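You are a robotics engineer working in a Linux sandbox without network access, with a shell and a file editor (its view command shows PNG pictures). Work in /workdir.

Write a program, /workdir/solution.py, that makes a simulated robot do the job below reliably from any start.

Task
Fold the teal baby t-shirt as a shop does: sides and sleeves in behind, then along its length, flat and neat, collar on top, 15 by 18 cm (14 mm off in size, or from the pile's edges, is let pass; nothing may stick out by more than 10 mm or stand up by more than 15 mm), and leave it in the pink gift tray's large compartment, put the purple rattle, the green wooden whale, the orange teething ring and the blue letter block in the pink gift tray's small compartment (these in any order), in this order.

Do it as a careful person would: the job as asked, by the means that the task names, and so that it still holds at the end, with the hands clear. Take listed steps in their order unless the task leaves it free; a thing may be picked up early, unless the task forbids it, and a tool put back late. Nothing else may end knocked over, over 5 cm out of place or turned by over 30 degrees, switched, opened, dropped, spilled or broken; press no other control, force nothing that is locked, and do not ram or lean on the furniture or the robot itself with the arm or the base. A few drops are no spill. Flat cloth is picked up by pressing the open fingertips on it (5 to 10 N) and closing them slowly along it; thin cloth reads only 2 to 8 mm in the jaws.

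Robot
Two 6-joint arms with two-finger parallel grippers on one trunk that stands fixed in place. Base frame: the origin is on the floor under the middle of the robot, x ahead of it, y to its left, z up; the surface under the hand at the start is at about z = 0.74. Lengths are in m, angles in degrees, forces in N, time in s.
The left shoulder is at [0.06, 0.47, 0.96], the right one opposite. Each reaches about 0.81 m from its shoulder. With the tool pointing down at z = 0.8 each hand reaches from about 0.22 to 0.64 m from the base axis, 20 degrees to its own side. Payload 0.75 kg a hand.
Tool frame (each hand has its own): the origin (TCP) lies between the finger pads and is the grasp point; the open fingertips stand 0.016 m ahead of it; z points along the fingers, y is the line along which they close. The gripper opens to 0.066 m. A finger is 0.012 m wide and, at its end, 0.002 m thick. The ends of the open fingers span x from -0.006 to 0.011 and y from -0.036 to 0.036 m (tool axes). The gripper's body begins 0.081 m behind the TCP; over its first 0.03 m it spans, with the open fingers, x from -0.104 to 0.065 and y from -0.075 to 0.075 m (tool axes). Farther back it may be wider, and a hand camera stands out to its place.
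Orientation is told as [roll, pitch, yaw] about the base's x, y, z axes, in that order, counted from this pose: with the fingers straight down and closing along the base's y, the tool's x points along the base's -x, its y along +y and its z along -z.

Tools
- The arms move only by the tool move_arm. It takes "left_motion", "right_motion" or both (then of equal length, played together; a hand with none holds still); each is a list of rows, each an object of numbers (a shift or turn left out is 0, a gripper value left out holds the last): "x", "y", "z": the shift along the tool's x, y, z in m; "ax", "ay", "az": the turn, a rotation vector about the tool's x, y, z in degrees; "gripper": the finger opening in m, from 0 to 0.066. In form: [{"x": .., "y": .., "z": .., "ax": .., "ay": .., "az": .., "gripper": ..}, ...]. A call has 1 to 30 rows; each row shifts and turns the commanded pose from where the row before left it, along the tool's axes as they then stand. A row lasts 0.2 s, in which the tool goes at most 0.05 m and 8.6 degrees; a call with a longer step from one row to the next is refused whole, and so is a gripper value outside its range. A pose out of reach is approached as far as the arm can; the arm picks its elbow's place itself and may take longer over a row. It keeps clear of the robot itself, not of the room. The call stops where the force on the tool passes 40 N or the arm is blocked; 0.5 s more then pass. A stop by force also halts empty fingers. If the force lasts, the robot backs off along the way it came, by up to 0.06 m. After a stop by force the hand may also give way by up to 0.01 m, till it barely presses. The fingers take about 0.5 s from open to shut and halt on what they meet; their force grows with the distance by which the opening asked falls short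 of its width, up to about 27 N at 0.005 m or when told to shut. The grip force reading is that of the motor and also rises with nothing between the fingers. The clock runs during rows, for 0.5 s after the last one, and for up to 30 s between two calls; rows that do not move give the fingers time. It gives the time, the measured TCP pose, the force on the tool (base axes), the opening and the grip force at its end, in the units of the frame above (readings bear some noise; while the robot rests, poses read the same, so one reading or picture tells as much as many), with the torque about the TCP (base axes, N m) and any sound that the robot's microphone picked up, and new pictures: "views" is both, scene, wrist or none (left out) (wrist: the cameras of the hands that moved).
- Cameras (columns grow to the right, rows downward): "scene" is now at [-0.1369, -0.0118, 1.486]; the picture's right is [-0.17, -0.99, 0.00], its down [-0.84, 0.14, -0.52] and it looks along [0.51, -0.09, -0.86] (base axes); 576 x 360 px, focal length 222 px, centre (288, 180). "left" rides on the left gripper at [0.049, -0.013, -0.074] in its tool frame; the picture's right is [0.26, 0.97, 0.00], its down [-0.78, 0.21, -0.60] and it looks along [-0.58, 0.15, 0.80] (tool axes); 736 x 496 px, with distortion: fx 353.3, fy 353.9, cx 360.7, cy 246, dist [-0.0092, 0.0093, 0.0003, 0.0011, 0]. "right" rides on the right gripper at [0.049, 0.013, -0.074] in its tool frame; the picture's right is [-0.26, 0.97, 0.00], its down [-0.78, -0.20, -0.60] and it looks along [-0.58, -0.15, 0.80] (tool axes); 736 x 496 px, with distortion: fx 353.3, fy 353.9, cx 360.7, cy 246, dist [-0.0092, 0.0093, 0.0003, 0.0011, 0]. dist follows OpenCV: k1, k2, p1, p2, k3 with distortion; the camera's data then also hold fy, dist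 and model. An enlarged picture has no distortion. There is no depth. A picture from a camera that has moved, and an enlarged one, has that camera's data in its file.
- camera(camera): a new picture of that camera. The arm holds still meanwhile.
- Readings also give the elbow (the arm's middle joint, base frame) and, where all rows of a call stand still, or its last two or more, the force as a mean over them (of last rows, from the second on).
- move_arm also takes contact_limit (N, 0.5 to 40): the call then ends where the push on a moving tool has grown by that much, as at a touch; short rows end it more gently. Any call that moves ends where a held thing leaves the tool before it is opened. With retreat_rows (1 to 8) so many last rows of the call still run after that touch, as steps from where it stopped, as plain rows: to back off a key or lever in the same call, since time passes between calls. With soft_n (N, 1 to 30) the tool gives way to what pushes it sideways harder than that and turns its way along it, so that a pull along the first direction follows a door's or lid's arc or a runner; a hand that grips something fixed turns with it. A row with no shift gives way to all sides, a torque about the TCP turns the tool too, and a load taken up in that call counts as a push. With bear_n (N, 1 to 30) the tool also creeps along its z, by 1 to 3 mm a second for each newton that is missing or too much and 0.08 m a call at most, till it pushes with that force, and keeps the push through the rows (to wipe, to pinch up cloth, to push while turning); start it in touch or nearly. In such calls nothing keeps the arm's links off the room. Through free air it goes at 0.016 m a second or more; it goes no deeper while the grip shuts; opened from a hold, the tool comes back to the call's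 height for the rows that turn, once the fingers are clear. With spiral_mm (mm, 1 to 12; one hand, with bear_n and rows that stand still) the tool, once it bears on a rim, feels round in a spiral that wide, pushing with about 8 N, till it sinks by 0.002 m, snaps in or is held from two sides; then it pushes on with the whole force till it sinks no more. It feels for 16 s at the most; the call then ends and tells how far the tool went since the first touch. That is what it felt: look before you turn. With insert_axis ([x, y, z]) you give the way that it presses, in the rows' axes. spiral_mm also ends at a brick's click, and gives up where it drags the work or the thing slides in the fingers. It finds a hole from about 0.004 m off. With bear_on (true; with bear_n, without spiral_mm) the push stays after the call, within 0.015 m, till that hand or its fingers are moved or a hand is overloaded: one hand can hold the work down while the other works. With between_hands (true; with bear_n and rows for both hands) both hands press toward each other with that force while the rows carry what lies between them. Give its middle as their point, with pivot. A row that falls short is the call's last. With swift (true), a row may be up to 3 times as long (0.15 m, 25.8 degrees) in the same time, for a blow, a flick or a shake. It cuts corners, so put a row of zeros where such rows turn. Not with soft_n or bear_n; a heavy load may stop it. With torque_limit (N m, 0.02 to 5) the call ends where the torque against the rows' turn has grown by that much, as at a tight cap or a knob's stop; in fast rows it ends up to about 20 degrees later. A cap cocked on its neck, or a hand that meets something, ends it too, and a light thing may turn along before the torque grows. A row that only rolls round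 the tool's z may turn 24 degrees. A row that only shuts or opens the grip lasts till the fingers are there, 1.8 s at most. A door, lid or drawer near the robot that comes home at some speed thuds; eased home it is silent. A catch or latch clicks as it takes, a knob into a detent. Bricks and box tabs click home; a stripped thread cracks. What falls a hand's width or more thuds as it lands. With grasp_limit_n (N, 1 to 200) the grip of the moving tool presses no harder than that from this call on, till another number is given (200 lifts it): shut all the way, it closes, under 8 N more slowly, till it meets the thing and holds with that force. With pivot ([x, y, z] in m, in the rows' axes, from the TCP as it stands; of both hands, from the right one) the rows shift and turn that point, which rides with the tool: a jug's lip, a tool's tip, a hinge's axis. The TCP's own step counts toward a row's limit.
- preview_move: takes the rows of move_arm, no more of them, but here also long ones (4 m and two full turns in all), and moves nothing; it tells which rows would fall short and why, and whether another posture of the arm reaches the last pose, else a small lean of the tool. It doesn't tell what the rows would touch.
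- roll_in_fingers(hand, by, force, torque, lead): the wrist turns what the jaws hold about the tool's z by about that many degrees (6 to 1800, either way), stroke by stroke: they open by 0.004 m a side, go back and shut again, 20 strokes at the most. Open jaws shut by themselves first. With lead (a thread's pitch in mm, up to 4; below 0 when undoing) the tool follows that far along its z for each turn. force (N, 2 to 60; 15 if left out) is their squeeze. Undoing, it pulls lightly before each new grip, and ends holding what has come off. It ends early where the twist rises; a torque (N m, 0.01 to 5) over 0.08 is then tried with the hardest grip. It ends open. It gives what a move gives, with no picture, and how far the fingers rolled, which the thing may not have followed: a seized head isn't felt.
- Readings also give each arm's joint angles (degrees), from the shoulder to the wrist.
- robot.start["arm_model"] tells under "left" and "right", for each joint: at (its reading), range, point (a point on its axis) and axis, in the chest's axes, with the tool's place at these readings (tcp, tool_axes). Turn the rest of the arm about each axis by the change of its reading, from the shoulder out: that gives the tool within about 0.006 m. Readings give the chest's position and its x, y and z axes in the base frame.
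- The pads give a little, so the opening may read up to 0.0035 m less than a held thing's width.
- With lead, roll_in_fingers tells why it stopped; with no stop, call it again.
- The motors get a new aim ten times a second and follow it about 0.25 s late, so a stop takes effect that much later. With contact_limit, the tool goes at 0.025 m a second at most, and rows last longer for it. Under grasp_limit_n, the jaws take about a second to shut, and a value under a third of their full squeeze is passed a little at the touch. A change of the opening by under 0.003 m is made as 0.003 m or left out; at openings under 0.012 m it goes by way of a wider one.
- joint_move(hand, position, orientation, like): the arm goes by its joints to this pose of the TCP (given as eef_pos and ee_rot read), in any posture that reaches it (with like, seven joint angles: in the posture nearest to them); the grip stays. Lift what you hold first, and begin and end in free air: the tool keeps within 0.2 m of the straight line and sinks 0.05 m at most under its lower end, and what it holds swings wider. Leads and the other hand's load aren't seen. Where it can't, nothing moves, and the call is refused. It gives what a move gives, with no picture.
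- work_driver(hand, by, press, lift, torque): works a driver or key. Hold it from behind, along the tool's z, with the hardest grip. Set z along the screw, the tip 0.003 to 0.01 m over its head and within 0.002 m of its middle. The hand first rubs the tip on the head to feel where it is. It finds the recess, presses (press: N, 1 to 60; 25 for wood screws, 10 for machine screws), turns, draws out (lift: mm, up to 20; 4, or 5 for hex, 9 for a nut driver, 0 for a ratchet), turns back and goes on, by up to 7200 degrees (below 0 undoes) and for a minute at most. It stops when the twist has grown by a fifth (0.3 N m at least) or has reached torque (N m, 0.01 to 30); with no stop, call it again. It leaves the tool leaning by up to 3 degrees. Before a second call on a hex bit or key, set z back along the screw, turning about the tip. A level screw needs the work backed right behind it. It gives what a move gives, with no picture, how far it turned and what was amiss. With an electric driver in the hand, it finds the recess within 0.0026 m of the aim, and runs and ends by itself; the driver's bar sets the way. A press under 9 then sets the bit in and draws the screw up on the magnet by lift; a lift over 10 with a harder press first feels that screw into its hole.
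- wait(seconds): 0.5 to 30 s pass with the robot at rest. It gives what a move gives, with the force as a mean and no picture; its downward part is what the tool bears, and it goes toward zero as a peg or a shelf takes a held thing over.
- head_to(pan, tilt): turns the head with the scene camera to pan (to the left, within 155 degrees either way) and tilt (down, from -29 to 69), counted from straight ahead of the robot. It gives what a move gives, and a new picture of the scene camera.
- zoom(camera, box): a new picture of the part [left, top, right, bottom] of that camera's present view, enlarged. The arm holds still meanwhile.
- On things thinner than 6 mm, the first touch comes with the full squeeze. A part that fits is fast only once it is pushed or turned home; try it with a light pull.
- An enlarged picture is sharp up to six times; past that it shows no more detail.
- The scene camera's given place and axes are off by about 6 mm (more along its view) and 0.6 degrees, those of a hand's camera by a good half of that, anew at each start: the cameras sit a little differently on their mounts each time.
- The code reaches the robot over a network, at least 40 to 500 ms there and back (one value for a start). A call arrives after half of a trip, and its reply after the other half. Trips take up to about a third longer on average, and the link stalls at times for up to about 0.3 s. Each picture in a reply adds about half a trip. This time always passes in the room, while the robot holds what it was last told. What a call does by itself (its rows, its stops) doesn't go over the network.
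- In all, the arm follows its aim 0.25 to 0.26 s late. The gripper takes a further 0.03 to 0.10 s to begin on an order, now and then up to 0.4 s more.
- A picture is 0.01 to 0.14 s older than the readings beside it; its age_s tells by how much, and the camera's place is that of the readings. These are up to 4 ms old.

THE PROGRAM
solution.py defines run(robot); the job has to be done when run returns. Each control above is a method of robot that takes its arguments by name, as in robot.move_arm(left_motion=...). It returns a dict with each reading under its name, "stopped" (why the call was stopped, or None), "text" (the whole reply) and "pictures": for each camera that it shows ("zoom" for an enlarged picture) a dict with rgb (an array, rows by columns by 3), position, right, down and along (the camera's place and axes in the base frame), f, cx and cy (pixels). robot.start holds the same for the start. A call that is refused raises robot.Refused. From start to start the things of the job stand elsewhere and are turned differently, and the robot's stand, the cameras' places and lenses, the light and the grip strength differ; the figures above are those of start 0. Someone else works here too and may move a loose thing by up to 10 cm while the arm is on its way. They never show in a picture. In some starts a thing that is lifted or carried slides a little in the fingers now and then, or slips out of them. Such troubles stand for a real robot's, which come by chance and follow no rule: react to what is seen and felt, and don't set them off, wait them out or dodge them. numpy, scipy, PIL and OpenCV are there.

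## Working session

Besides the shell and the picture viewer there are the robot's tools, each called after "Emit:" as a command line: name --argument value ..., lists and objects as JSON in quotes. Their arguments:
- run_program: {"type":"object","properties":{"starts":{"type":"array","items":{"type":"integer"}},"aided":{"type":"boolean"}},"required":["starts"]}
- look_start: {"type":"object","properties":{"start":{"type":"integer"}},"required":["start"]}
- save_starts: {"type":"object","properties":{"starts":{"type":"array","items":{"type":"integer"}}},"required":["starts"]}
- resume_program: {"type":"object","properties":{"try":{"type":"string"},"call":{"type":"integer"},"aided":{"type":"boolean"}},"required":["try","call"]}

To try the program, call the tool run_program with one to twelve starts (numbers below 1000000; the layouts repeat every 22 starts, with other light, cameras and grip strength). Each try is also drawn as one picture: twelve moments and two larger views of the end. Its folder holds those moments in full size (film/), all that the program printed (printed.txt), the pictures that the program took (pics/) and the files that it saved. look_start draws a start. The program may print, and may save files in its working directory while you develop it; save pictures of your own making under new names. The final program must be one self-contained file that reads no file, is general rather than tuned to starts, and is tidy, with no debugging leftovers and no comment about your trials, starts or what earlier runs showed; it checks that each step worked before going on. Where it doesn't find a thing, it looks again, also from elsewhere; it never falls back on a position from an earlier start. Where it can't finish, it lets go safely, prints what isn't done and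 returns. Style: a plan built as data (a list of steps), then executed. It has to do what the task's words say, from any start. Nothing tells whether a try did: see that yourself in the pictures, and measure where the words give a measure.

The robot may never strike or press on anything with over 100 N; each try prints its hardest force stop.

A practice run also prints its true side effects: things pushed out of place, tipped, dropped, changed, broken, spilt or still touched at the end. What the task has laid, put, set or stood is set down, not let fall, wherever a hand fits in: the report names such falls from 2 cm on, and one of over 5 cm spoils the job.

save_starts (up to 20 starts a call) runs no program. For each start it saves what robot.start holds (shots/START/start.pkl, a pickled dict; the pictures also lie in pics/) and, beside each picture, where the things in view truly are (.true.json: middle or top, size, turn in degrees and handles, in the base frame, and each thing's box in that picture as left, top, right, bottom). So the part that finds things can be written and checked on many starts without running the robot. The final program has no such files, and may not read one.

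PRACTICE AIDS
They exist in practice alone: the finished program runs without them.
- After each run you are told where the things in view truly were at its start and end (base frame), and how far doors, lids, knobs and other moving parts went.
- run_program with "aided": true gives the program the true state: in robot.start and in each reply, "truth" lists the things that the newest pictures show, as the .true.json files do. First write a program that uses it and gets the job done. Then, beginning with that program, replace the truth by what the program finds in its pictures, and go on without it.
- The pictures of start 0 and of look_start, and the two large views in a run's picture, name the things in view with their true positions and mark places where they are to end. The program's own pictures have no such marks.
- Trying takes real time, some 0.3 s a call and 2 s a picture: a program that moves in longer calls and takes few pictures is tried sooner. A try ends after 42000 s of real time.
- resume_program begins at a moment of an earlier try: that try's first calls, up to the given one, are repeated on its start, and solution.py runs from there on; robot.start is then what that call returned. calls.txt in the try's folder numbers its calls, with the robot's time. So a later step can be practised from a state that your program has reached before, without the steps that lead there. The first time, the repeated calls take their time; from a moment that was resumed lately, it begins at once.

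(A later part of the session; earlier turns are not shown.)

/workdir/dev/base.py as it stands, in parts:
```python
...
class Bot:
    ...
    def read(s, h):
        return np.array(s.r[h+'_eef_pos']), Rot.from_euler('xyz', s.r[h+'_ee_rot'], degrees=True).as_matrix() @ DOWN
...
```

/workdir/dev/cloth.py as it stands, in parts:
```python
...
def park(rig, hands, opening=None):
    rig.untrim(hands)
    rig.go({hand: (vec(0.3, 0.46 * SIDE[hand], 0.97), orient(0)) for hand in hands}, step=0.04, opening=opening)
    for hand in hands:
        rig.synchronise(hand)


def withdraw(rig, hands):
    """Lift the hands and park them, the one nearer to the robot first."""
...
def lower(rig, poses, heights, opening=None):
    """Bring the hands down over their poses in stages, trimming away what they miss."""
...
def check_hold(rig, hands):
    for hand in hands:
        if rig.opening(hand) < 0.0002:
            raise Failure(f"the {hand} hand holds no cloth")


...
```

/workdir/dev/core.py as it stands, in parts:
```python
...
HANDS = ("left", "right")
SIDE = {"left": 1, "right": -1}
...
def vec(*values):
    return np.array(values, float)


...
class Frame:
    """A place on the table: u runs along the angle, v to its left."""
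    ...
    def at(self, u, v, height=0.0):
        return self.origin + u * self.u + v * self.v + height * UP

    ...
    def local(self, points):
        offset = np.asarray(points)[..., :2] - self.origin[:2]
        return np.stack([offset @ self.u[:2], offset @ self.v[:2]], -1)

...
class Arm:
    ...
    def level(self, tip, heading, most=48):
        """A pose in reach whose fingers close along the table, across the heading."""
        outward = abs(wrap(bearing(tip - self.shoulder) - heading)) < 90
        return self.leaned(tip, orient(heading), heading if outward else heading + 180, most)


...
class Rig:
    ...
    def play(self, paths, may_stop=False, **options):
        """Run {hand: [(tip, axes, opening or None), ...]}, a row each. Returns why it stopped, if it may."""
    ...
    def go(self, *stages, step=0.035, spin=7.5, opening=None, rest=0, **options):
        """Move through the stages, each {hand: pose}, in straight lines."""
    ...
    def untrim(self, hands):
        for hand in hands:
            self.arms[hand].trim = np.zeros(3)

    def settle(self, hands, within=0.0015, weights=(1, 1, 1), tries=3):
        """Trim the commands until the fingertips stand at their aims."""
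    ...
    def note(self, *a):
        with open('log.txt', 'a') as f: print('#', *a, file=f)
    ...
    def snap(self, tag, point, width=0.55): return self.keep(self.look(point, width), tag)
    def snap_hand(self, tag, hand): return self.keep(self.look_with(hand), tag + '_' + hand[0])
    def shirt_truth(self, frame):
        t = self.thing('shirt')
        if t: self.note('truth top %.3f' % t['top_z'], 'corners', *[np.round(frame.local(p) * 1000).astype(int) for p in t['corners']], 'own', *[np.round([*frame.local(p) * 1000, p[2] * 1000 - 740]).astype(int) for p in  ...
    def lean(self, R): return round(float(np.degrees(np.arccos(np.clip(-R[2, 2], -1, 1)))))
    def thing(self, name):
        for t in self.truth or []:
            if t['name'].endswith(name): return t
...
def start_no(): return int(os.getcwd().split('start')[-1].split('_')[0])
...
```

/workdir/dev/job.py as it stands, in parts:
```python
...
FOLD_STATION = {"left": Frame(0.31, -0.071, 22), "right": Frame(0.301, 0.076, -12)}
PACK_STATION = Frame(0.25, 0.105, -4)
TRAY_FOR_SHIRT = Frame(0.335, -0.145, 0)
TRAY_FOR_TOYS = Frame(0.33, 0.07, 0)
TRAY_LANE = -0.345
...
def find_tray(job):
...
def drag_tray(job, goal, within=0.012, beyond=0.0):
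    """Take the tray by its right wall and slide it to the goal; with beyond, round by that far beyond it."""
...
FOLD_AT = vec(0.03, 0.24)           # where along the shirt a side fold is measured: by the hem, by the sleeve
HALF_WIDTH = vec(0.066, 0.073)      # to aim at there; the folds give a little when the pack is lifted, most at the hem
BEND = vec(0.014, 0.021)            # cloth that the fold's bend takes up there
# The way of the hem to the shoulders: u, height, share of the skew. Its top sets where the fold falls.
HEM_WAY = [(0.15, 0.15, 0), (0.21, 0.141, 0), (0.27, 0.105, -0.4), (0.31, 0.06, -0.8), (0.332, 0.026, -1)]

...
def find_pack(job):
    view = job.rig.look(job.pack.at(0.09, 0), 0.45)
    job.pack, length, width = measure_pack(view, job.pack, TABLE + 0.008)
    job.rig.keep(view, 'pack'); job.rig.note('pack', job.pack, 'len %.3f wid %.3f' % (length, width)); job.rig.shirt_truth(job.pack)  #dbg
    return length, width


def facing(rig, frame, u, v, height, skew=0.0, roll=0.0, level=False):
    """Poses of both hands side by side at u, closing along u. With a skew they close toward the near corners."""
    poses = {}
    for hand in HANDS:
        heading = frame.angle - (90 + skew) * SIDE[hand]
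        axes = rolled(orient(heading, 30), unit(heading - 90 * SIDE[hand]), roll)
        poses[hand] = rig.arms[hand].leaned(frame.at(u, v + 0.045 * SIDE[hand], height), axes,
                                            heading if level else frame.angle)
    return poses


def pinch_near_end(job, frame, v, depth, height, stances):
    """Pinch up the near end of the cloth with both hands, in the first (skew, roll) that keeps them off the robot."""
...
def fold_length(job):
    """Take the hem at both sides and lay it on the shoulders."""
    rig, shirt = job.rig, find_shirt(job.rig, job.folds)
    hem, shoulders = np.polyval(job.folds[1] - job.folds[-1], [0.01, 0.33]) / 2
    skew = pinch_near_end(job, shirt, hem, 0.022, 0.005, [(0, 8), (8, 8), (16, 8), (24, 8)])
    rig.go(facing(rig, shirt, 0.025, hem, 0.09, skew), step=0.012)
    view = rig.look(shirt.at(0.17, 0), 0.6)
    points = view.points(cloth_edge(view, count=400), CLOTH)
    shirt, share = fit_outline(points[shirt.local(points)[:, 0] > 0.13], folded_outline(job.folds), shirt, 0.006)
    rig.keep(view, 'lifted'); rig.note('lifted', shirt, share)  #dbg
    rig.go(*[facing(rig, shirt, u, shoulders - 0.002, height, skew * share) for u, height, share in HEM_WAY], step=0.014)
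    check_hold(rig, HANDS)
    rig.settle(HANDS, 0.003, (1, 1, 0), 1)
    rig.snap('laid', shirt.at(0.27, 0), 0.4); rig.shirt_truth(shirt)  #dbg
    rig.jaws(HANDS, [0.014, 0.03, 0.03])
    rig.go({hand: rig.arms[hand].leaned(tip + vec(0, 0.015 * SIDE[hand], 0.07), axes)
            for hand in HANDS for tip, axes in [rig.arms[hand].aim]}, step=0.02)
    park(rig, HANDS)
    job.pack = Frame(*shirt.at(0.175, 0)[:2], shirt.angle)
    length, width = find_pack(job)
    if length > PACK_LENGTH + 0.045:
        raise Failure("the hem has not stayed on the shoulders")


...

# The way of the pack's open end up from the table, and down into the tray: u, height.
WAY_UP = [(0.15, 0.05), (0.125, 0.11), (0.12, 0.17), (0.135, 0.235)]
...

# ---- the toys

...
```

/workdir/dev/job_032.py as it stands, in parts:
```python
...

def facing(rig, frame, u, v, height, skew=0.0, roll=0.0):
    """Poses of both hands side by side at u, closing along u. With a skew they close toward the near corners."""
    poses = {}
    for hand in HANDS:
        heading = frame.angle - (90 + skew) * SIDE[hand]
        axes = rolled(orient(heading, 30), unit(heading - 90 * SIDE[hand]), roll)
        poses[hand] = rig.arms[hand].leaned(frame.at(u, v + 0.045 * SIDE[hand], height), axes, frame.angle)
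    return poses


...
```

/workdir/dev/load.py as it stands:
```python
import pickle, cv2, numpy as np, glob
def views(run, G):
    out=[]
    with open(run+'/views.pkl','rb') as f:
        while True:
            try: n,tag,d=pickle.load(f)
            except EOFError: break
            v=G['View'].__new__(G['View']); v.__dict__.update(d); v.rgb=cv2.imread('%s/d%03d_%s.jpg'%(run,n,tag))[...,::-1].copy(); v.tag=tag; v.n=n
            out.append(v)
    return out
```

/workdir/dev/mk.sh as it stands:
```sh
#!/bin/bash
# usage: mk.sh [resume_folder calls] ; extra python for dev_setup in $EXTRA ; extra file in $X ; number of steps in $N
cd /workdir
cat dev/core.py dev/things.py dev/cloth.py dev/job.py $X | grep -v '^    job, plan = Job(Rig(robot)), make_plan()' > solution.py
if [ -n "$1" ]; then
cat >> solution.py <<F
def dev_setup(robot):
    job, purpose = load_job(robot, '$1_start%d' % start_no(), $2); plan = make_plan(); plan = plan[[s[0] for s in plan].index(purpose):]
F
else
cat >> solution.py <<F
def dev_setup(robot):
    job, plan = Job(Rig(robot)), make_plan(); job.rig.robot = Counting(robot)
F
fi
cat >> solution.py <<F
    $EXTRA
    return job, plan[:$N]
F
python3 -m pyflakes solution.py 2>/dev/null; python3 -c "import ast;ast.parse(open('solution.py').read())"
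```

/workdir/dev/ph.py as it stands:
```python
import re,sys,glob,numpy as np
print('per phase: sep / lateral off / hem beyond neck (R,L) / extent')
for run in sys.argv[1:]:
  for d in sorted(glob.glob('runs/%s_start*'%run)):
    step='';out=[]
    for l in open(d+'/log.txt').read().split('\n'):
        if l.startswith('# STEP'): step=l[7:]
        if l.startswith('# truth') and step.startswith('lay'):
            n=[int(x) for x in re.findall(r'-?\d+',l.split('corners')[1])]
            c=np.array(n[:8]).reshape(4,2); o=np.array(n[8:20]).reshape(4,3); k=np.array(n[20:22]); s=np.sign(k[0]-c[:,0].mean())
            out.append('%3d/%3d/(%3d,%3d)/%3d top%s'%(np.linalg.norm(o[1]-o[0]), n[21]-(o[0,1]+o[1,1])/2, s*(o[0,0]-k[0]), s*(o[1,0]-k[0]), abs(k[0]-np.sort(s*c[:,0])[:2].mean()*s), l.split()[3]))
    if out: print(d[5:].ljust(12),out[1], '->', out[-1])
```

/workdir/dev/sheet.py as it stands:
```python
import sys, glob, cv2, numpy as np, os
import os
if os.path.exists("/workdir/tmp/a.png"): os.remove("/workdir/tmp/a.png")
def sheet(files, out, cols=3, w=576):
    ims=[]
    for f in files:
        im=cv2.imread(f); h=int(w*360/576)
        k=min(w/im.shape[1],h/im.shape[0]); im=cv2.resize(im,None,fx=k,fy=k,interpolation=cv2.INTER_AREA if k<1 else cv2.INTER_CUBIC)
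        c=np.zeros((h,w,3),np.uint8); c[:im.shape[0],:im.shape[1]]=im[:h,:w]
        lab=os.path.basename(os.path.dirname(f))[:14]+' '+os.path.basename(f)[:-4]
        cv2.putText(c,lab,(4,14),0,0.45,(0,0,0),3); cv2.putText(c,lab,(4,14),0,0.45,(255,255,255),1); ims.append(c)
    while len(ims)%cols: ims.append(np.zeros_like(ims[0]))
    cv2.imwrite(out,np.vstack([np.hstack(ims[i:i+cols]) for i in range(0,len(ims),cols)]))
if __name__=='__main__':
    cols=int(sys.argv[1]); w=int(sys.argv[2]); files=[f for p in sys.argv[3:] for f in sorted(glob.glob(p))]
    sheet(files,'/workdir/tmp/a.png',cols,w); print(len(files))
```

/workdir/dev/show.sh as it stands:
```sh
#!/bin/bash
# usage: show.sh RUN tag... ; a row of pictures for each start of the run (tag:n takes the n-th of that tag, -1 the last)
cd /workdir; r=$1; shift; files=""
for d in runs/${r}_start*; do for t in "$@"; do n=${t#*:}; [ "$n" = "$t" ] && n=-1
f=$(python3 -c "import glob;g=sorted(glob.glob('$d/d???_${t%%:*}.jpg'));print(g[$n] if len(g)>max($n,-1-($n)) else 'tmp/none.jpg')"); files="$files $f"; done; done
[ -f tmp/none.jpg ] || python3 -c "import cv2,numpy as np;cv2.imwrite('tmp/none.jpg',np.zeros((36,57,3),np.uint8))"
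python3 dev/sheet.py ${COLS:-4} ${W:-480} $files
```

```bash
cd /workdir; python3 - <<'E'
s=open('dev/job.py').read(); o=open('dev/job_032.py').read()
a=s.index("# The way of the pack's open end up"); b=s.index("# ---- the toys")
new='''# The way of the pack's folded end over the rim and down into the tray: u, height, share of the turn of the hands.
OVER_RIM = [(-0.13, 0.115, 0), (-0.06, 0.115, 0.25), (-0.015, 0.1, 0.5), (0.022, 0.074, 0.8)]
DOWN_IN = [(0.048, 0.048, 1), (0.066, 0.031, 1)]
END_SKEW = -16


def lay_in(job):
    """Roll the pack over the tray's near wall by its folded end, so that it lies in the tray with the collar on top."""
    rig = job.rig
    length, _ = find_pack(job)
    drag_tray(job, Frame(*job.pack.at(length + 0.112, 0)[:2], job.pack.angle), 0.008, 0.025)
    find_pack(job)
    pack, tray = job.pack, job.tray
    skew = pinch_near_end(job, pack, 0, 0.024, 0.008, P['stances'])
    rig.go(facing(rig, pack, 0.02, 0, 0.05, skew), facing(rig, pack, 0.07, 0, 0.11), step=0.012)
    rig.snap('half', pack.at(0.1, 0, 0.05), 0.45); rig.shirt_truth(pack)  #dbg
    rig.go(*[facing(rig, tray, u, 0, height, END_SKEW * share) for u, height, share in OVER_RIM[:2]], step=0.012)
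    rig.snap('hang', tray.at(-0.06, 0, 0.05), 0.45); rig.shirt_truth(tray)  #dbg
    rig.go(*[facing(rig, tray, u, 0, height, END_SKEW * share) for u, height, share in OVER_RIM[2:]], step=0.012)
    check_hold(rig, HANDS)
    rig.snap('rim', tray.at(0.0, 0, 0.05), 0.45); rig.shirt_truth(tray)  #dbg
    rig.go(*[facing(rig, tray, u, 0, height, END_SKEW * share) for u, height, share in DOWN_IN], step=0.012)
    rig.settle(HANDS, 0.003, (1, 1, 0), 1)
    rig.snap('in', tray.at(0, 0), 0.4); rig.shirt_truth(tray)  #dbg
    u, height, _ = DOWN_IN[-1]
    rig.play({hand: [(*facing(rig, tray, u + 0.15 * opening, 0, height + 0.2 * opening, END_SKEW)[hand], opening)
                     for opening in (0.014, 0.024, 0.032, 0.032)] for hand in HANDS})
    rig.untrim(HANDS)
    rig.go(facing(rig, tray, u + 0.005, 0, 0.08, END_SKEW), facing(rig, tray, u - 0.01, 0, 0.13, END_SKEW), step=0.012)
    park(rig, HANDS)
#dbg{
    tray = find_tray(job)
    rig.snap('done', tray.at(0, 0), 0.35); rig.shirt_truth(tray)
    tuck_trial(job)
#dbg}


'''
s=s[:a]+new+s[b:]
s=s.replace('PACK_STATION = Frame(0.25, 0.105, -4)\nTRAY_FOR_SHIRT = Frame(0.335, -0.145, 0)\n','PACK_STATION = Frame(0.268, 0.0, -2)\n')
s=s.replace('HEM_WAY = [(0.15, 0.15, 0), (0.21, 0.141, 0), (0.27, 0.105, -0.4), (0.31, 0.06, -0.8), (0.332, 0.026, -1)]','HEM_WAY = [(0.15, 0.168, 0), (0.21, 0.162, 0), (0.279, 0.125, -0.4), (0.329, 0.07, -0.8), (0.352, 0.026, -1)]')
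s=s.replace('shoulders - 0.002','shoulders + 0.005').replace('HALF_WIDTH = vec(0.066, 0.073) ','HALF_WIDTH = vec(0.062, 0.072) ')
s=s.replace("def facing(rig, frame, u, v, height, skew=0.0, roll=0.0, level=False):","def facing(rig, frame, u, v, height, skew=0.0, roll=0.0):")
s=s.replace('''axes,
                                            heading if level else frame.angle)''','axes, frame.angle)')
open('dev/job.py','w').write(s)
E
cat > dev/x0.py <<'E'

ATTEMPTS = 2
_k = [12, 1, 9, 20, 4, 10, 13, 17].index(start_no())
P = dict(stances=[(0, 5), (0, 2), (8, 2), (8, 0), (16, 0)])
if _k % 2:
    P = dict(stances=[(8, 15), (16, 15), (16, 11), (16, 7), (16, 3)]); PACK_STATION = Frame(0.287, 0.0, -2)
if _k // 2 % 2:
    OVER_RIM = [(-0.13, 0.115, 0), (-0.07, 0.115, 0.25), (-0.035, 0.095, 0.5), (-0.005, 0.055, 0.8)]
    DOWN_IN = [(0.025, 0.035, 1), (0.066, 0.031, 1)]


def tuck_trial(job):
    rig, tray = job.rig, job.tray
    t = rig.thing('shirt'); neck = tray.local(t['neck']); hem = np.mean([tray.local(p) for p in t['own_corners'][:2]], 0)
    hand = 'right' if neck[1] - hem[1] > -5e-3 else 'left'; side, arm = SIDE[hand], rig.arms[hand]
    u = max(hem[0] + 0.022, -0.08)
    def pose(v, height):
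        return {hand: arm.level(tray.at(u, side * (v + 0.016), height), tray.angle)}
    lower(rig, pose(0.089, 0.007), [0.06, 0.035, 0.02], 0.032)
    rig.go(pose(0.089, 0.007), step=0.006); rig.settle([hand], 0.002, (0, 0, 1), 1)
    rig.snap_hand('t0', hand)
    end = max(side * neck[1] + 0.069, 0.064)
    rig.note('tuck', hand, u, end)
    rig.go(pose(end, 0.007), step=0.005); rig.settle([hand], 0.002, (1, 1, 0), 1)
    rig.snap_hand('t1', hand); rig.shirt_truth(tray)
    rig.go(pose(0.084, 0.012), pose(0.084, 0.07), step=0.008)
    withdraw(rig, [hand])
    tray = find_tray(job)
    rig.snap('tucked', tray.at(0, 0), 0.35); rig.shirt_truth(tray)
E
X=dev/x0.py N=99 EXTRA='pass' dev/mk.sh
```

```text
(no output)
```

Emit:
run_program --starts '[12,1,9,20,4,10,13,17]' --aided true

```text
start 12: the program ran to its end; ended at 699 s after 421 calls; force stops 0; side effects: none; picture: runs/036_start12/film.png
truly, at the start (base frame, m): pink gift tray's large compartment top [0.311, -0.317, 0.744], turned -88.0 degrees; teal baby t-shirt middle [0.383, 0.025, 0.742], its own corners (two of the hem, then the upper outer ends) [[0.19, -0.095, 0.742], [0.212, 0.173, 0.744], [0.487, 0.226, 0.743], [0.453, -0.191, 0.743]], the middle of its top edge [0.543, 0.012, 0.742], 100% lying open; purple rattle middle [0.208, 0.323, 0.756], turned 126.0 degrees; pink gift tray's small compartment top [0.477, -0.312, 0.744], turned -88.0 degrees; green wooden whale middle [0.553, 0.354, 0.75], turned 71.0 degrees; orange teething ring middle [0.371, 0.267, 0.748], turned 24.0 degrees; blue letter block middle [0.387, 0.432, 0.758], turned -52.0 degrees; pink gift tray middle [0.369, -0.315, 0.765], turned -88.0 degrees; green puzzle box middle [0.34, -0.755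, 0.758], turned -93.0 degrees; orange jacks box middle [0.44, -0.765, 0.755], turned -83.0 degrees; blue marble box middle [0.24, -0.755, 0.758], turned -85.0 degrees
truly, at the end (base frame, m): pink gift tray's large compartment top [0.306, -0.319, 0.744], turned -87.0 degrees; teal baby t-shirt middle [0.32, -0.326, 0.756], its own corners (two of the hem, then the upper outer ends) [[0.24, -0.348, 0.753], [0.229, -0.289, 0.756], [0.315, -0.388, 0.757], [0.303, -0.28, 0.753]], the middle of its top edge [0.228, -0.327, 0.752], 26% lying open; purple rattle middle [0.479, -0.363, 0.76], turned -173.0 degrees; pink gift tray's small compartment top [0.472, -0.311, 0.744], turned -87.0 degrees; green wooden whale middle [0.451, -0.298, 0.754], turned 9.0 degrees; orange teething ring middle [0.438, -0.246, 0.752], turned 63.0 degrees; blue letter block middle [0.488, -0.241, 0.762], turned -82.0 degrees; pink gift tray middle [0.364, -0.316, 0.765], turned -87.0 degrees; green puzzle box middle [0.34, -0.755, 0.758], turned -93.0 degrees; blue marble box middle [0.24, -0.755, 0.758], turned -85.0 degrees; orange jacks box middle [0.44, -0.765, 0.755], turned -83.0 degrees
Trying to fold the shirt along its length: the left hand does not reach its place
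Done.

start 1: the program ran to its end; ended at 561 s after 372 calls; force stops 0; side effects: none; picture: runs/036_start1/film.png
truly, at the start (base frame, m): pink gift tray's large compartment top [0.423, -0.335, 0.744], turned -97.0 degrees; teal baby t-shirt middle [0.382, 0.014, 0.742], its own corners (two of the hem, then the upper outer ends) [[0.208, -0.132, 0.742], [0.192, 0.137, 0.745], [0.456, 0.228, 0.743], [0.482, -0.189, 0.743]], the middle of its top edge [0.542, 0.024, 0.742], 100% lying open; purple rattle middle [0.27, 0.326, 0.756], turned -88.0 degrees; pink gift tray's small compartment top [0.588, -0.356, 0.744], turned -97.0 degrees; green wooden whale middle [0.506, 0.343, 0.75], turned 159.0 degrees; orange teething ring middle [0.348, 0.274, 0.748], turned 103.0 degrees; blue letter block middle [0.479, 0.502, 0.758], turned 92.0 degrees
truly, at the end (base frame, m): pink gift tray's large compartment top [0.418, -0.343, 0.744], turned -97.0 degrees; teal baby t-shirt middle [0.43, -0.35, 0.756], its own corners (two of the hem, then the upper outer ends) [[0.342, -0.348, 0.755], [0.345, -0.302, 0.753], [0.411, -0.407, 0.757], [0.421, -0.292, 0.753]], the middle of its top edge [0.344, -0.343, 0.758], 26% lying open; purple rattle middle [0.577, -0.429, 0.76], turned -10.0 degrees; pink gift tray's small compartment top [0.584, -0.362, 0.744], turned -97.0 degrees; green wooden whale middle [0.586, -0.376, 0.754], turned 174.0 degrees; orange teething ring middle [0.56, -0.297, 0.752], turned 134.0 degrees; blue letter block middle [0.607, -0.301, 0.762], turned 88.0 degrees; pink gift tray middle [0.476, -0.349, 0.765], turned -97.0 degrees; green puzzle box middle [0.34, -0.755, 0.758], turned -93.0 degrees; blue marble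 box middle [0.24, -0.755, 0.758], turned -85.0 degrees; orange jacks box middle [0.44, -0.765, 0.755], turned -83.0 degrees
Done.

start 9: the program ran to its end; ended at 534 s after 352 calls; force stops 1, the hardest at 57 N; side effects: none; picture: runs/036_start9/film.png
truly, at the start (base frame, m): pink gift tray's large compartment top [0.401, -0.326, 0.744], turned -83.0 degrees; teal baby t-shirt middle [0.44, 0.016, 0.742], its own corners (two of the hem, then the upper outer ends) [[0.269, -0.133, 0.742], [0.247, 0.136, 0.744], [0.51, 0.232, 0.743], [0.544, -0.185, 0.743]], the middle of its top edge [0.6, 0.029, 0.742], 100% lying open; purple rattle middle [0.343, 0.42, 0.756], turned -158.0 degrees; pink gift tray's small compartment top [0.566, -0.307, 0.744], turned -83.0 degrees; green wooden whale middle [0.596, 0.315, 0.75], turned 97.0 degrees; orange teething ring middle [0.291, 0.305, 0.748], turned 179.0 degrees; blue letter block middle [0.442, 0.527, 0.758], turned 35.0 degrees; pink gift tray middle [0.458, -0.319, 0.765], turned -83.0 degrees
truly, at the end (base frame, m): pink gift tray's large compartment top [0.403, -0.327, 0.744], turned -83.0 degrees; teal baby t-shirt middle [0.409, -0.333, 0.756], its own corners (two of the hem, then the upper outer ends) [[0.337, -0.359, 0.755], [0.325, -0.315, 0.756], [0.377, -0.348, 0.758], [0.38, -0.291, 0.753]], the middle of its top edge [0.321, -0.341, 0.754], 26% lying open; purple rattle middle [0.58, -0.369, 0.76], turned -175.0 degrees; pink gift tray's small compartment top [0.568, -0.306, 0.744], turned -83.0 degrees; green wooden whale middle [0.574, -0.318, 0.754], turned -172.0 degrees; orange teething ring middle [0.534, -0.257, 0.752], turned -142.0 degrees;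 blue letter block middle [0.591, -0.252, 0.762], turned 10.0 degrees; pink gift tray middle [0.461, -0.32, 0.765], turned -83.0 degrees; blue marble box middle [0.29, -0.755, 0.758], turned -85.0 degrees; green puzzle box middle [0.39, -0.755, 0.758], turned -93.0 degrees; orange jacks box middle [0.49, -0.765, 0.755], turned -83.0 degrees
Done.

start 20: the program ran to its end; ended at 540 s after 357 calls; force stops 0; side effects: none; picture: runs/036_start20/film.png
truly, at the start (base frame, m): pink gift tray's large compartment top [0.459, -0.365, 0.744], turned -80.0 degrees; teal baby t-shirt middle [0.425, 0.047, 0.742], its own corners (two of the hem, then the upper outer ends) [[0.243, -0.088, 0.742], [0.242, 0.181, 0.745], [0.512, 0.256, 0.743], [0.513, -0.162, 0.743]], the middle of its top edge [0.585, 0.048, 0.742], 100% lying open; purple rattle middle [0.355, 0.336, 0.756], turned -110.0 degrees; pink gift tray's small compartment top [0.623, -0.336, 0.744], turned -80.0 degrees; green wooden whale middle [0.688, 0.338, 0.75], turned -13.0 degrees; orange teething ring middle [0.568, 0.304, 0.748], turned -52.0 degrees; blue letter block middle [0.447, 0.427, 0.758], turned -73.0 degrees; pink gift tray middle [0.516, -0.355, 0.765], turned -80.0 degrees
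truly, at the end (base frame, m): pink gift tray's large compartment top [0.463, -0.368, 0.744], turned -79.0 degrees; teal baby t-shirt middle [0.474, -0.371, 0.756], its own corners (two of the hem, then the upper outer ends) [[0.395, -0.401, 0.754], [0.385, -0.357, 0.754], [0.473, -0.431, 0.759], [0.446, -0.319, 0.753]], the middle of its top edge [0.39, -0.394, 0.756], 26% lying open; purple rattle middle [0.639, -0.385, 0.76], turned 16.0 degrees; pink gift tray's small compartment top [0.626, -0.336, 0.744], turned -79.0 degrees; green wooden whale middle [0.6, -0.337, 0.754], turned 17.0 degrees; orange teething ring middle [0.583, -0.277, 0.752], turned -17.0 degrees; blue letter block middle [0.63, -0.266, 0.762], turned -74.0 degrees; pink gift tray middle [0.52, -0.357, 0.765], turned -79.0 degrees; blue marble box middle [0.34, -0.755, 0.758], turned -85.0 degrees; green puzzle box middle [0.44, -0.755, 0.758], turned -93.0 degrees
Done.

start 4: the program ran to its end; ended at 516 s after 380 calls; force stops 0; side effects: none; picture: runs/036_start4/film.png
truly, at the start (base frame, m): pink gift tray's large compartment top [0.454, -0.375, 0.744], turned -77.0 degrees; teal baby t-shirt middle [0.443, 0.006, 0.742], its own corners (two of the hem, then the upper outer ends) [[0.261, -0.13, 0.742], [0.26, 0.14, 0.744], [0.529, 0.216, 0.743], [0.531, -0.203, 0.743]], the middle of its top edge [0.603, 0.007, 0.742], 100% lying open; purple rattle middle [0.358, 0.433, 0.756], turned 87.0 degrees; pink gift tray's small compartment top [0.616, -0.338, 0.744], turned -77.0 degrees; green wooden whale middle [0.73, 0.289, 0.75], turned 135.0 degrees; orange teething ring middle [0.611, 0.297, 0.748], turned -146.0 degrees; blue letter block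 middle [0.475, 0.469, 0.758], turned -139.0 degrees
truly, at the end (base frame, m): pink gift tray's large compartment top [0.452, -0.374, 0.744], turned -77.0 degrees; teal baby t-shirt middle [0.475, -0.367, 0.755], its own corners (two of the hem, then the upper outer ends) [[0.394, -0.418, 0.752], [0.378, -0.358, 0.753], [0.478, -0.415, 0.757], [0.456, -0.328, 0.752]], the middle of its top edge [0.392, -0.375, 0.752], 27% lying open; purple rattle middle [0.629, -0.402, 0.76], turned -168.0 degrees; pink gift tray's small compartment top [0.615, -0.337, 0.744], turned -77.0 degrees; green wooden whale middle [0.624, -0.353, 0.754], turned -166.0 degrees; orange teething ring middle [0.579, -0.303, 0.752], turned -109.0 degrees; blue letter block middle [0.629, -0.286, 0.762], turned -167.0 degrees; pink gift tray middle [0.509, -0.361, 0.765], turned -77.0 degrees; blue marble box middle [0.34, -0.755, 0.758], turned -85.0 degrees; green puzzle box middle [0.44, -0.755, 0.758], turned -93.0 degrees
Done.

start 10: the program ran to its end; ended at 487 s after 372 calls; force stops 0; side effects: none; picture: runs/036_start10/film.png
truly, at the start (base frame, m): pink gift tray's large compartment top [0.452, -0.333, 0.744], turned -102.0 degrees; teal baby t-shirt middle [0.466, 0.044, 0.742], its own corners (two of the hem, then the upper outer ends) [[0.283, -0.09, 0.742], [0.284, 0.179, 0.745], [0.554, 0.253, 0.743], [0.553, -0.165, 0.743]], the middle of its top edge [0.626, 0.044, 0.742], 100% lying open; purple rattle middle [0.29, 0.339, 0.756], turned 100.0 degrees; pink gift tray's small compartment top [0.614, -0.369, 0.744], turned -102.0 degrees; green wooden whale middle [0.463, 0.324, 0.75], turned -51.0 degrees; orange teething ring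 middle [0.364, 0.303, 0.748], turned 73.0 degrees; blue letter block middle [0.368, 0.461, 0.758], turned 127.0 degrees; pink gift tray middle [0.509, -0.345, 0.765], turned -102.0 degrees
truly, at the end (base frame, m): pink gift tray's large compartment top [0.453, -0.335, 0.744], turned -101.0 degrees; teal baby t-shirt middle [0.469, -0.341, 0.757], its own corners (two of the hem, then the upper outer ends) [[0.386, -0.344, 0.752], [0.389, -0.296, 0.752], [0.444, -0.392, 0.758], [0.463, -0.282, 0.753]], the middle of its top edge [0.381, -0.329, 0.752], 25% lying open; purple rattle middle [0.605, -0.432, 0.76], turned 166.0 degrees; pink gift tray's small compartment top [0.616, -0.366, 0.744], turned -101.0 degrees; green wooden whale middle [0.597, -0.369, 0.754], turned -5.0 degrees; orange teething ring middle [0.597, -0.299, 0.752], turned 109.0 degrees; blue letter block middle [0.646, -0.308, 0.762], turned 86.0 degrees; pink gift tray middle [0.51, -0.346, 0.765], turned -101.0 degrees; blue marble box middle [0.34, -0.755, 0.758], turned -85.0 degrees; green puzzle box middle [0.44, -0.755, 0.758], turned -93.0 degrees
Done.

start 13: the program ran to its end; ended at 441 s after 343 calls; force stops 0; side effects: none; picture: runs/036_start13/film.png
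truly, at the start (base frame, m): pink gift tray's large compartment top [0.376, -0.304, 0.744], turned -95.0 degrees; teal baby t-shirt middle [0.42, 0.006, 0.742], its own corners (two of the hem, then the upper outer ends) [[0.237, -0.128, 0.742], [0.238, 0.141, 0.745], [0.508, 0.215, 0.743], [0.506, -0.204, 0.743]], the middle of its top edge [0.58, 0.005, 0.742], 100% lying open; purple rattle middle [0.327, 0.382, 0.756], turned -42.0 degrees; pink gift tray's small compartment top [0.542, -0.319, 0.744], turned -95.0 degrees; green wooden whale middle [0.687, 0.221, 0.75], turned 9.0 degrees; orange teething ring middle [0.608, 0.325, 0.748], turned 134.0 degrees; blue letter block middle [0.456, 0.498, 0.758], turned 169.0 degrees; pink gift tray middle [0.434, -0.309, 0.765], turned -95.0 degrees
truly, at the end (base frame, m): pink gift tray's large compartment top [0.373, -0.306, 0.744], turned -93.0 degrees; teal baby t-shirt middle [0.397, -0.304, 0.756], its own corners (two of the hem, then the upper outer ends) [[0.318, -0.305, 0.754], [0.31, -0.269, 0.753], [0.377, -0.354, 0.761], [0.375, -0.272, 0.754]], the middle of its top edge [0.31, -0.305, 0.757], 26% lying open; purple rattle middle [0.535, -0.38, 0.76], turned -4.0 degrees; pink gift tray's small compartment top [0.539, -0.314, 0.744], turned -93.0 degrees; green wooden whale middle [0.525, -0.333, 0.754], turned 7.0 degrees; orange teething ring middle [0.514, -0.271, 0.752], turned 143.0 degrees; blue letter block middle [0.568, -0.27, 0.762], turned 177.0 degrees; pink gift tray middle [0.431, -0.309, 0.765], turned -93.0 degrees; blue marble box middle [0.34, -0.755, 0.758], turned -85.0 degrees; green puzzle box middle [0.44, -0.755, 0.758], turned -93.0 degrees
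Done.

start 17: the program ran to its end; ended at 498 s after 370 calls; force stops 0; side effects: none; picture: runs/036_start17/film.png
truly, at the start (base frame, m): pink gift tray's large compartment top [0.414, -0.291, 0.744], turned -88.0 degrees; teal baby t-shirt middle [0.381, 0.067, 0.742], its own corners (two of the hem, then the upper outer ends) [[0.19, -0.056, 0.742], [0.207, 0.212, 0.744], [0.481, 0.27, 0.743], [0.455, -0.147, 0.743]], the middle of its top edge [0.541, 0.057, 0.742], 100% lying open; purple rattle middle [0.334, 0.328, 0.756], turned 6.0 degrees; pink gift tray's small compartment top [0.58, -0.286, 0.744], turned -88.0 degrees; green wooden whale middle [0.614, 0.355, 0.75], turned -125.0 degrees; orange teething ring middle [0.547, 0.234, 0.748], turned -157.0 degrees; blue letter block middle [0.478, 0.441, 0.758], turned -83.0 degrees; pink gift tray middle [0.472, -0.289, 0.765], turned -88.0 degrees
truly, at the end (base frame, m): pink gift tray's large compartment top [0.416, -0.295, 0.744], turned -88.0 degrees; teal baby t-shirt middle [0.426, -0.297, 0.756], its own corners (two of the hem, then the upper outer ends) [[0.344, -0.309, 0.755], [0.334, -0.265, 0.753], [0.407, -0.309, 0.756], [0.411, -0.245, 0.754]], the middle of its top edge [0.342, -0.299, 0.756], 25% lying open; purple rattle middle [0.584, -0.355, 0.76], turned -1.0 degrees; pink gift tray's small compartment top [0.582, -0.288, 0.744], turned -88.0 degrees; green wooden whale middle [0.587, -0.307, 0.754], turned -172.0 degrees; orange teething ring middle [0.551, -0.248, 0.752], turned -111.0 degrees; blue letter block middle [0.609, -0.241, 0.762], turned -87.0 degrees; pink gift tray middle [0.474, -0.293, 0.765], turned -88.0 degrees; green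 puzzle box middle [0.34, -0.705, 0.758], turned -93.0 degrees; blue marble box middle [0.24, -0.705, 0.758], turned -85.0 degrees; orange jacks box middle [0.44, -0.715, 0.755], turned -83.0 degrees; red domino box middle [0.245, -0.825, 0.757], turned -87.0 degrees; yellow crayon box middle [0.345, -0.825, 0.751], turned -94.0 degrees
Done.
```

```bash
cd /workdir; python3 dev/ph.py 036; COLS=4 W=480 dev/show.sh 036 done tucked; grep -h '# tuck\|# skew' runs/036_start*/log.txt | tr '\n' ' '; grep -n 'stopped\|force' runs/036_start9/log.txt | cut -c1-260 | head
```

```text
per phase: sep / lateral off / hem beyond neck (R,L) / extent
036_start1    29/-19/( 25, 35)/146 top0.772 ->  43/-17/(  3,  4)/150 top0.778
036_start10   32/-16/( 17, 27)/151 top0.774 ->  48/ -9/( -7, -1)/152 top0.780
036_start12   39/ -5/( 11, 24)/147 top0.780 ->  57/ -8/( -9, -1)/154 top0.776
036_start13   34/-18/( 17, 33)/144 top0.776 ->  35/-17/( -7,  3)/148 top0.783
036_start17   29/-12/( 17, 32)/146 top0.773 ->  44/-13/( -1,  7)/147 top0.778
036_start20   27/-11/( 12, 24)/151 top0.772 ->  45/-14/( -1, -1)/147 top0.777
036_start4    37/ -6/( 33, 37)/140 top0.773 ->  60/ 11/(  8,  9)/149 top0.779
036_start9    22/ -5/(  8,  3)/152 top0.775 ->  46/ -4/(-13, -7)/156 top0.779
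16
# skew 0 8 # skew 8 15 # tuck left -0.058959655750243 0.06690082487121192 # skew 0 8 # skew 8 15 # tuck left -0.0493987915743656 0.064 # skew 0 8 # skew 0 8 # skew 0 5 # tuck left -0.04586913399299774 0.07209664721808133 # skew 0 8 # skew 0 2 # tuck left -0.04390648345328365 0.07310306998667523 # skew 0 8 # skew 8 15 # tuck left -0.058600130368656723 0.06926365095630192 # skew 16 8 # skew 8 15 # tuck left -0.05772828145036509 0.064 # skew 0 8 # skew 0 5 # tuck right -0.04330328998620591 0.064 # skew 16 8 # skew 8 2 # tuck right -0.054260374903893675 0.07079798682478651 92:pinch     w1646 t155.4 | l [288 -49 745] e[0 0 0] r[0 0 0] F[-1  5 11] o12.9 g0 | r [ 479 -157  743] e[0 0 0] r[0 0 0] F[-4 -3 16] o12.9 g0 stopped in row 2 (right hand): the held thing left the tool; the commanded pose is now the measured one
117:pinch     w2593 t200.7 | l [311 127 749] e[0 0 0] r[0 0 0] F[-9 12 25] o15.4 g0 | r [289  32 749] e[0 0 0] r[0 0 0] F[-1 -2 12] o6.7 g2 stopped in row 3 (left hand): the force on the tool passed its limit at 57 N (the readings are from after the stop); the
```

View /workdir/tmp/a.png

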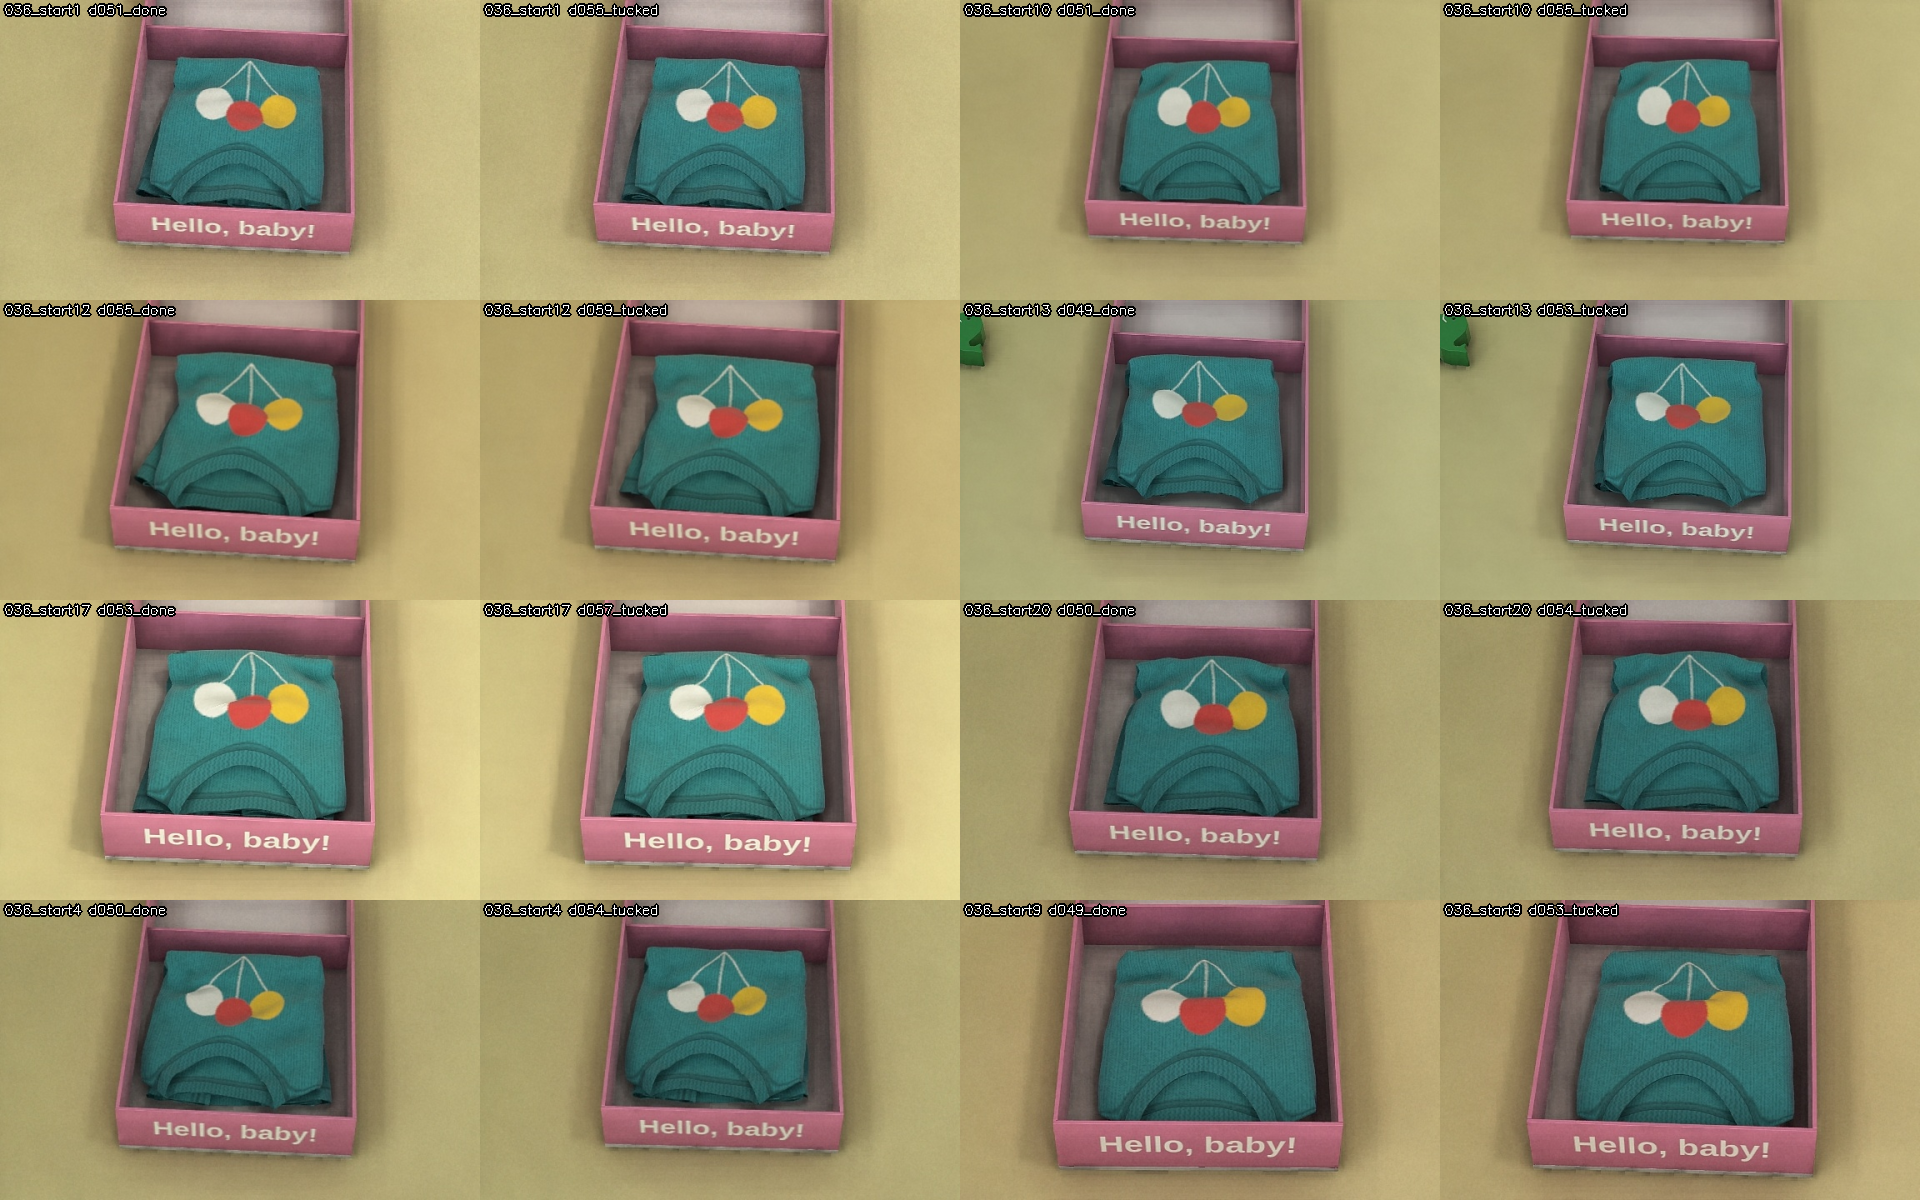

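```bash
cd /workdir; python3 dev/ortho.py 036; for d in runs/036_start*; do echo $d; sed -n '/STEP lay/,/STEP bring the tray/p' $d/log.txt | grep '# truth' | tail -3 | sed 's/.*own//' | tr '\n' '|' | sed 's/  */ /g'; echo; done; sed -n '/STEP fold the shirt/,/STEP bring the f/p' runs/036_start12/log.txt | cut -c1-230 | head -24
```

```text
runs/036_start1
 [-81 -5 15] [-81 41 14] [ -7 -59 17] [-7 56 13] neck [-78 -2]| [-81 -5 15] [-81 41 14] [ -7 -59 17] [-7 56 13] neck [-78 -2]| [-82 -7 15] [-83 36 14] [ -7 -59 17] [-9 56 13] neck [-79 -3]|
runs/036_start10
 [-69 -20 12] [-74 27 12] [ -2 -57 18] [-4 55 13] neck [-76 -6]| [-69 -20 12] [-74 27 12] [ -2 -57 18] [-4 55 13] neck [-76 -6]| [-69 -19 12] [-75 29 12] [ -4 -56 18] [-5 55 13] neck [-76 -4]|
runs/036_start12
 [-66 -19 13] [-70 43 16] [ 4 -65 17] [ 4 42 13] neck [-73 3]| [-66 -19 13] [-70 43 16] [ 4 -65 17] [ 4 42 13] neck [-73 3]| [-66 -20 13] [-74 37 16] [ 4 -66 17] [ 1 42 13] neck [-75 0]|
runs/036_start13
 [-61 3 14] [-71 40 14] [ 0 -42 21] [-6 40 14] neck [-69 4]| [-61 3 14] [-71 40 14] [ 0 -42 21] [-6 40 14] neck [-69 4]| [-61 3 14] [-71 37 13] [ 0 -43 21] [-5 39 14] neck [-68 3]|
runs/036_start17
 [-77 -9 15] [-84 36 13] [-14 -11 16] [-6 53 14] neck [-77 0]| [-77 -9 15] [-84 36 13] [-14 -11 16] [-6 53 14] neck [-77 0]| [-77 -7 15] [-85 37 13] [-14 -10 16] [-7 54 14] neck [-78 2]|
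runs/036_start20
 [-80 -17 14] [-80 29 14] [ -9 -61 19] [-13 53 13] neck [-81 -9]| [-80 -17 14] [-80 29 14] [ -9 -61 19] [-13 53 13] neck [-81 -9]| [-80 -16 14] [-80 29 14] [ -9 -61 18] [-13 54 13] neck [-81 -8]|
runs/036_start4
 [-64 -29 12] [-66 35 13] [ 19 -44 18] [15 45 12] neck [-57 15]| [-64 -29 12] [-66 35 13] [ 19 -44 18] [15 45 12] neck [-57 15]| [-65 -26 12] [-66 34 13] [ 17 -45 17] [15 45 12] neck [-57 15]|
runs/036_start9
 [-73 -22 15] [-79 25 15] [-33 -15 17] [-22 41 13] neck [-86 -2]| [-73 -22 15] [-79 25 15] [-33 -15 17] [-22 41 13] neck [-86 -2]| [-74 -22 15] [-80 24 15] [-33 -16 17] [-23 40 13] neck [-87 -3]|
# STEP fold the shirt along its length 0
# CALL 119
# shirt Frame(0.2957, 0.0871, -19.6) 1.0
lower     w2485 t218.1 | l [317 131 778] e[-1  2 -3] r[0 0 0] F[-2  2  3] o29.7 g0 | r [288  40 773] e[ 1 -4 -8] r[-1  0  0] F[-1 -3  3] o30.2 g0 
lower     w2492 t219.4 | l [315 130 765] e[-3  1  0] r[1 1 0] F[-2  2  4] o29.7 g0 | r [287  39 762] e[-1 -4 -3] r[-1  0  0] F[-3 -7  4] o30.2 g0 
lower     w2512 t220.8 | l [316 128 752] e[-2  0 -2] r[0 1 0] F[-4  3  4] o29.7 g0 | r [287  43 753] e[-1 -1 -1] r[-1  0  0] F[-2 -7  3] o30.2 g0 
press     w2568 t222.8 | l [317 128 750] e[ 1 -3  8] r[-1  1  0] F[-11  12  27] o31.1 g4 | r [287  44 749] e[ 1  5 10] r[0 0 0] F[ -4 -10  14] o30.0 g0 
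press     w2613 t224.4 | l [317 128 750] e[ 2 -6  8] r[-1  1  1] F[-4  6 22] o30.5 g2 | r [287  44 749] e[ 3 10 14] r[ 1  0 -1] F[-1 -5 11] o30.0 g0 
pinch     w2731 t228.4 | l [318 126 750] e[0 0 0] r[0 0 0] F[-5  6 22] o16.0 g0 | r [285  45 749] e[0 0 0] r[0 0 0] F[-1 -1 11] o15.7 g1 stopped in row 3 (left hand): the held thing left the tool; the commanded pose is now the mea
pinch     w3104 t239.6 | l [319 125 751] e[ 1 -1  2] r[0 0 0] F[0 0 3] o4.2 g11 | r [286  46 750] e[1 2 1] r[0 0 0] F[1 1 1] o4.2 g10 
ease_off  w3144 t240.9 | l [318 126 764] e[ 0  1 -6] r[1 0 0] F[ 4 -5 -6] o4.2 g12 | r [285  44 759] e[ -1  -2 -10] r[-1  0  0] F[ 4 10 -6] o4.2 g9 
# skew 0 8
fold_leng w3241 t244.5 | l [331 124 821] e[-4  2 -9] r[1 1 0] F[ 0 -2 -6] o4.2 g11 | r [301  35 818] e[ -3  -3 -12] r[-1  0  0] F[ 2  4 -4] o4.2 g10 
# lifted Frame(0.2816, 0.1022, -21.4) 1.0
# FAILED the left hand does not reach its place
let_go    w3360 t249.0 | l [336 121 764] e[ 1 -1  4] r[0 0 0] F[ 1 -1  3] o4.2 g11 | r [304  40 764] e[-1  3  4] r[1 0 0] F[0 0 3] o4.2 g10 
let_go    w3407 t250.6 | l [335 122 762] e[0 0 1] r[0 0 0] F[-1  1  3] o20.2 g0 
let_go    w3449 t252.2 | r [304  40 763] e[0 2 3] r[1 0 0] F[ 0 -1  3] o20.2 g0 
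withdraw  w3502 t254.1 | l [331 127 840] e[ -3   5 -10] r[1 1 0] F[-1  0 -5] o20.2 g0 | r [301  35 837] e[ -3  -2 -13] r[-1  1  0] F[-1  1 -5] o20.2 g0 
withdraw  w3503 t255.9 | r [ 305 -102  875] e[ 1  0 -5] r[0 0 0] F[ 5  6 -2] o20.2 g0 
park      w3506 t259.9 | l [297 458 962] e[-3 -2 -8] r[-1  1  0] F[ 0 -1 -4] o20.2 g0 | r [ 295 -457  963] e[-5  3 -7] r[1 0 0] F[-6  0 -3] o20.2 g0 
park      w3507 t261.0 | l [297 460 964] e[-3  0 -6] r[0 1 0] F[-2  1 -2] o20.2 g0 
park      w3508 t262.2 | r [ 296 -461  965] e[-4 -1 -5] r[0 1 0] F[-5  0 -3] o20.2 g0 
# STEP fold the shirt along its length 1
```

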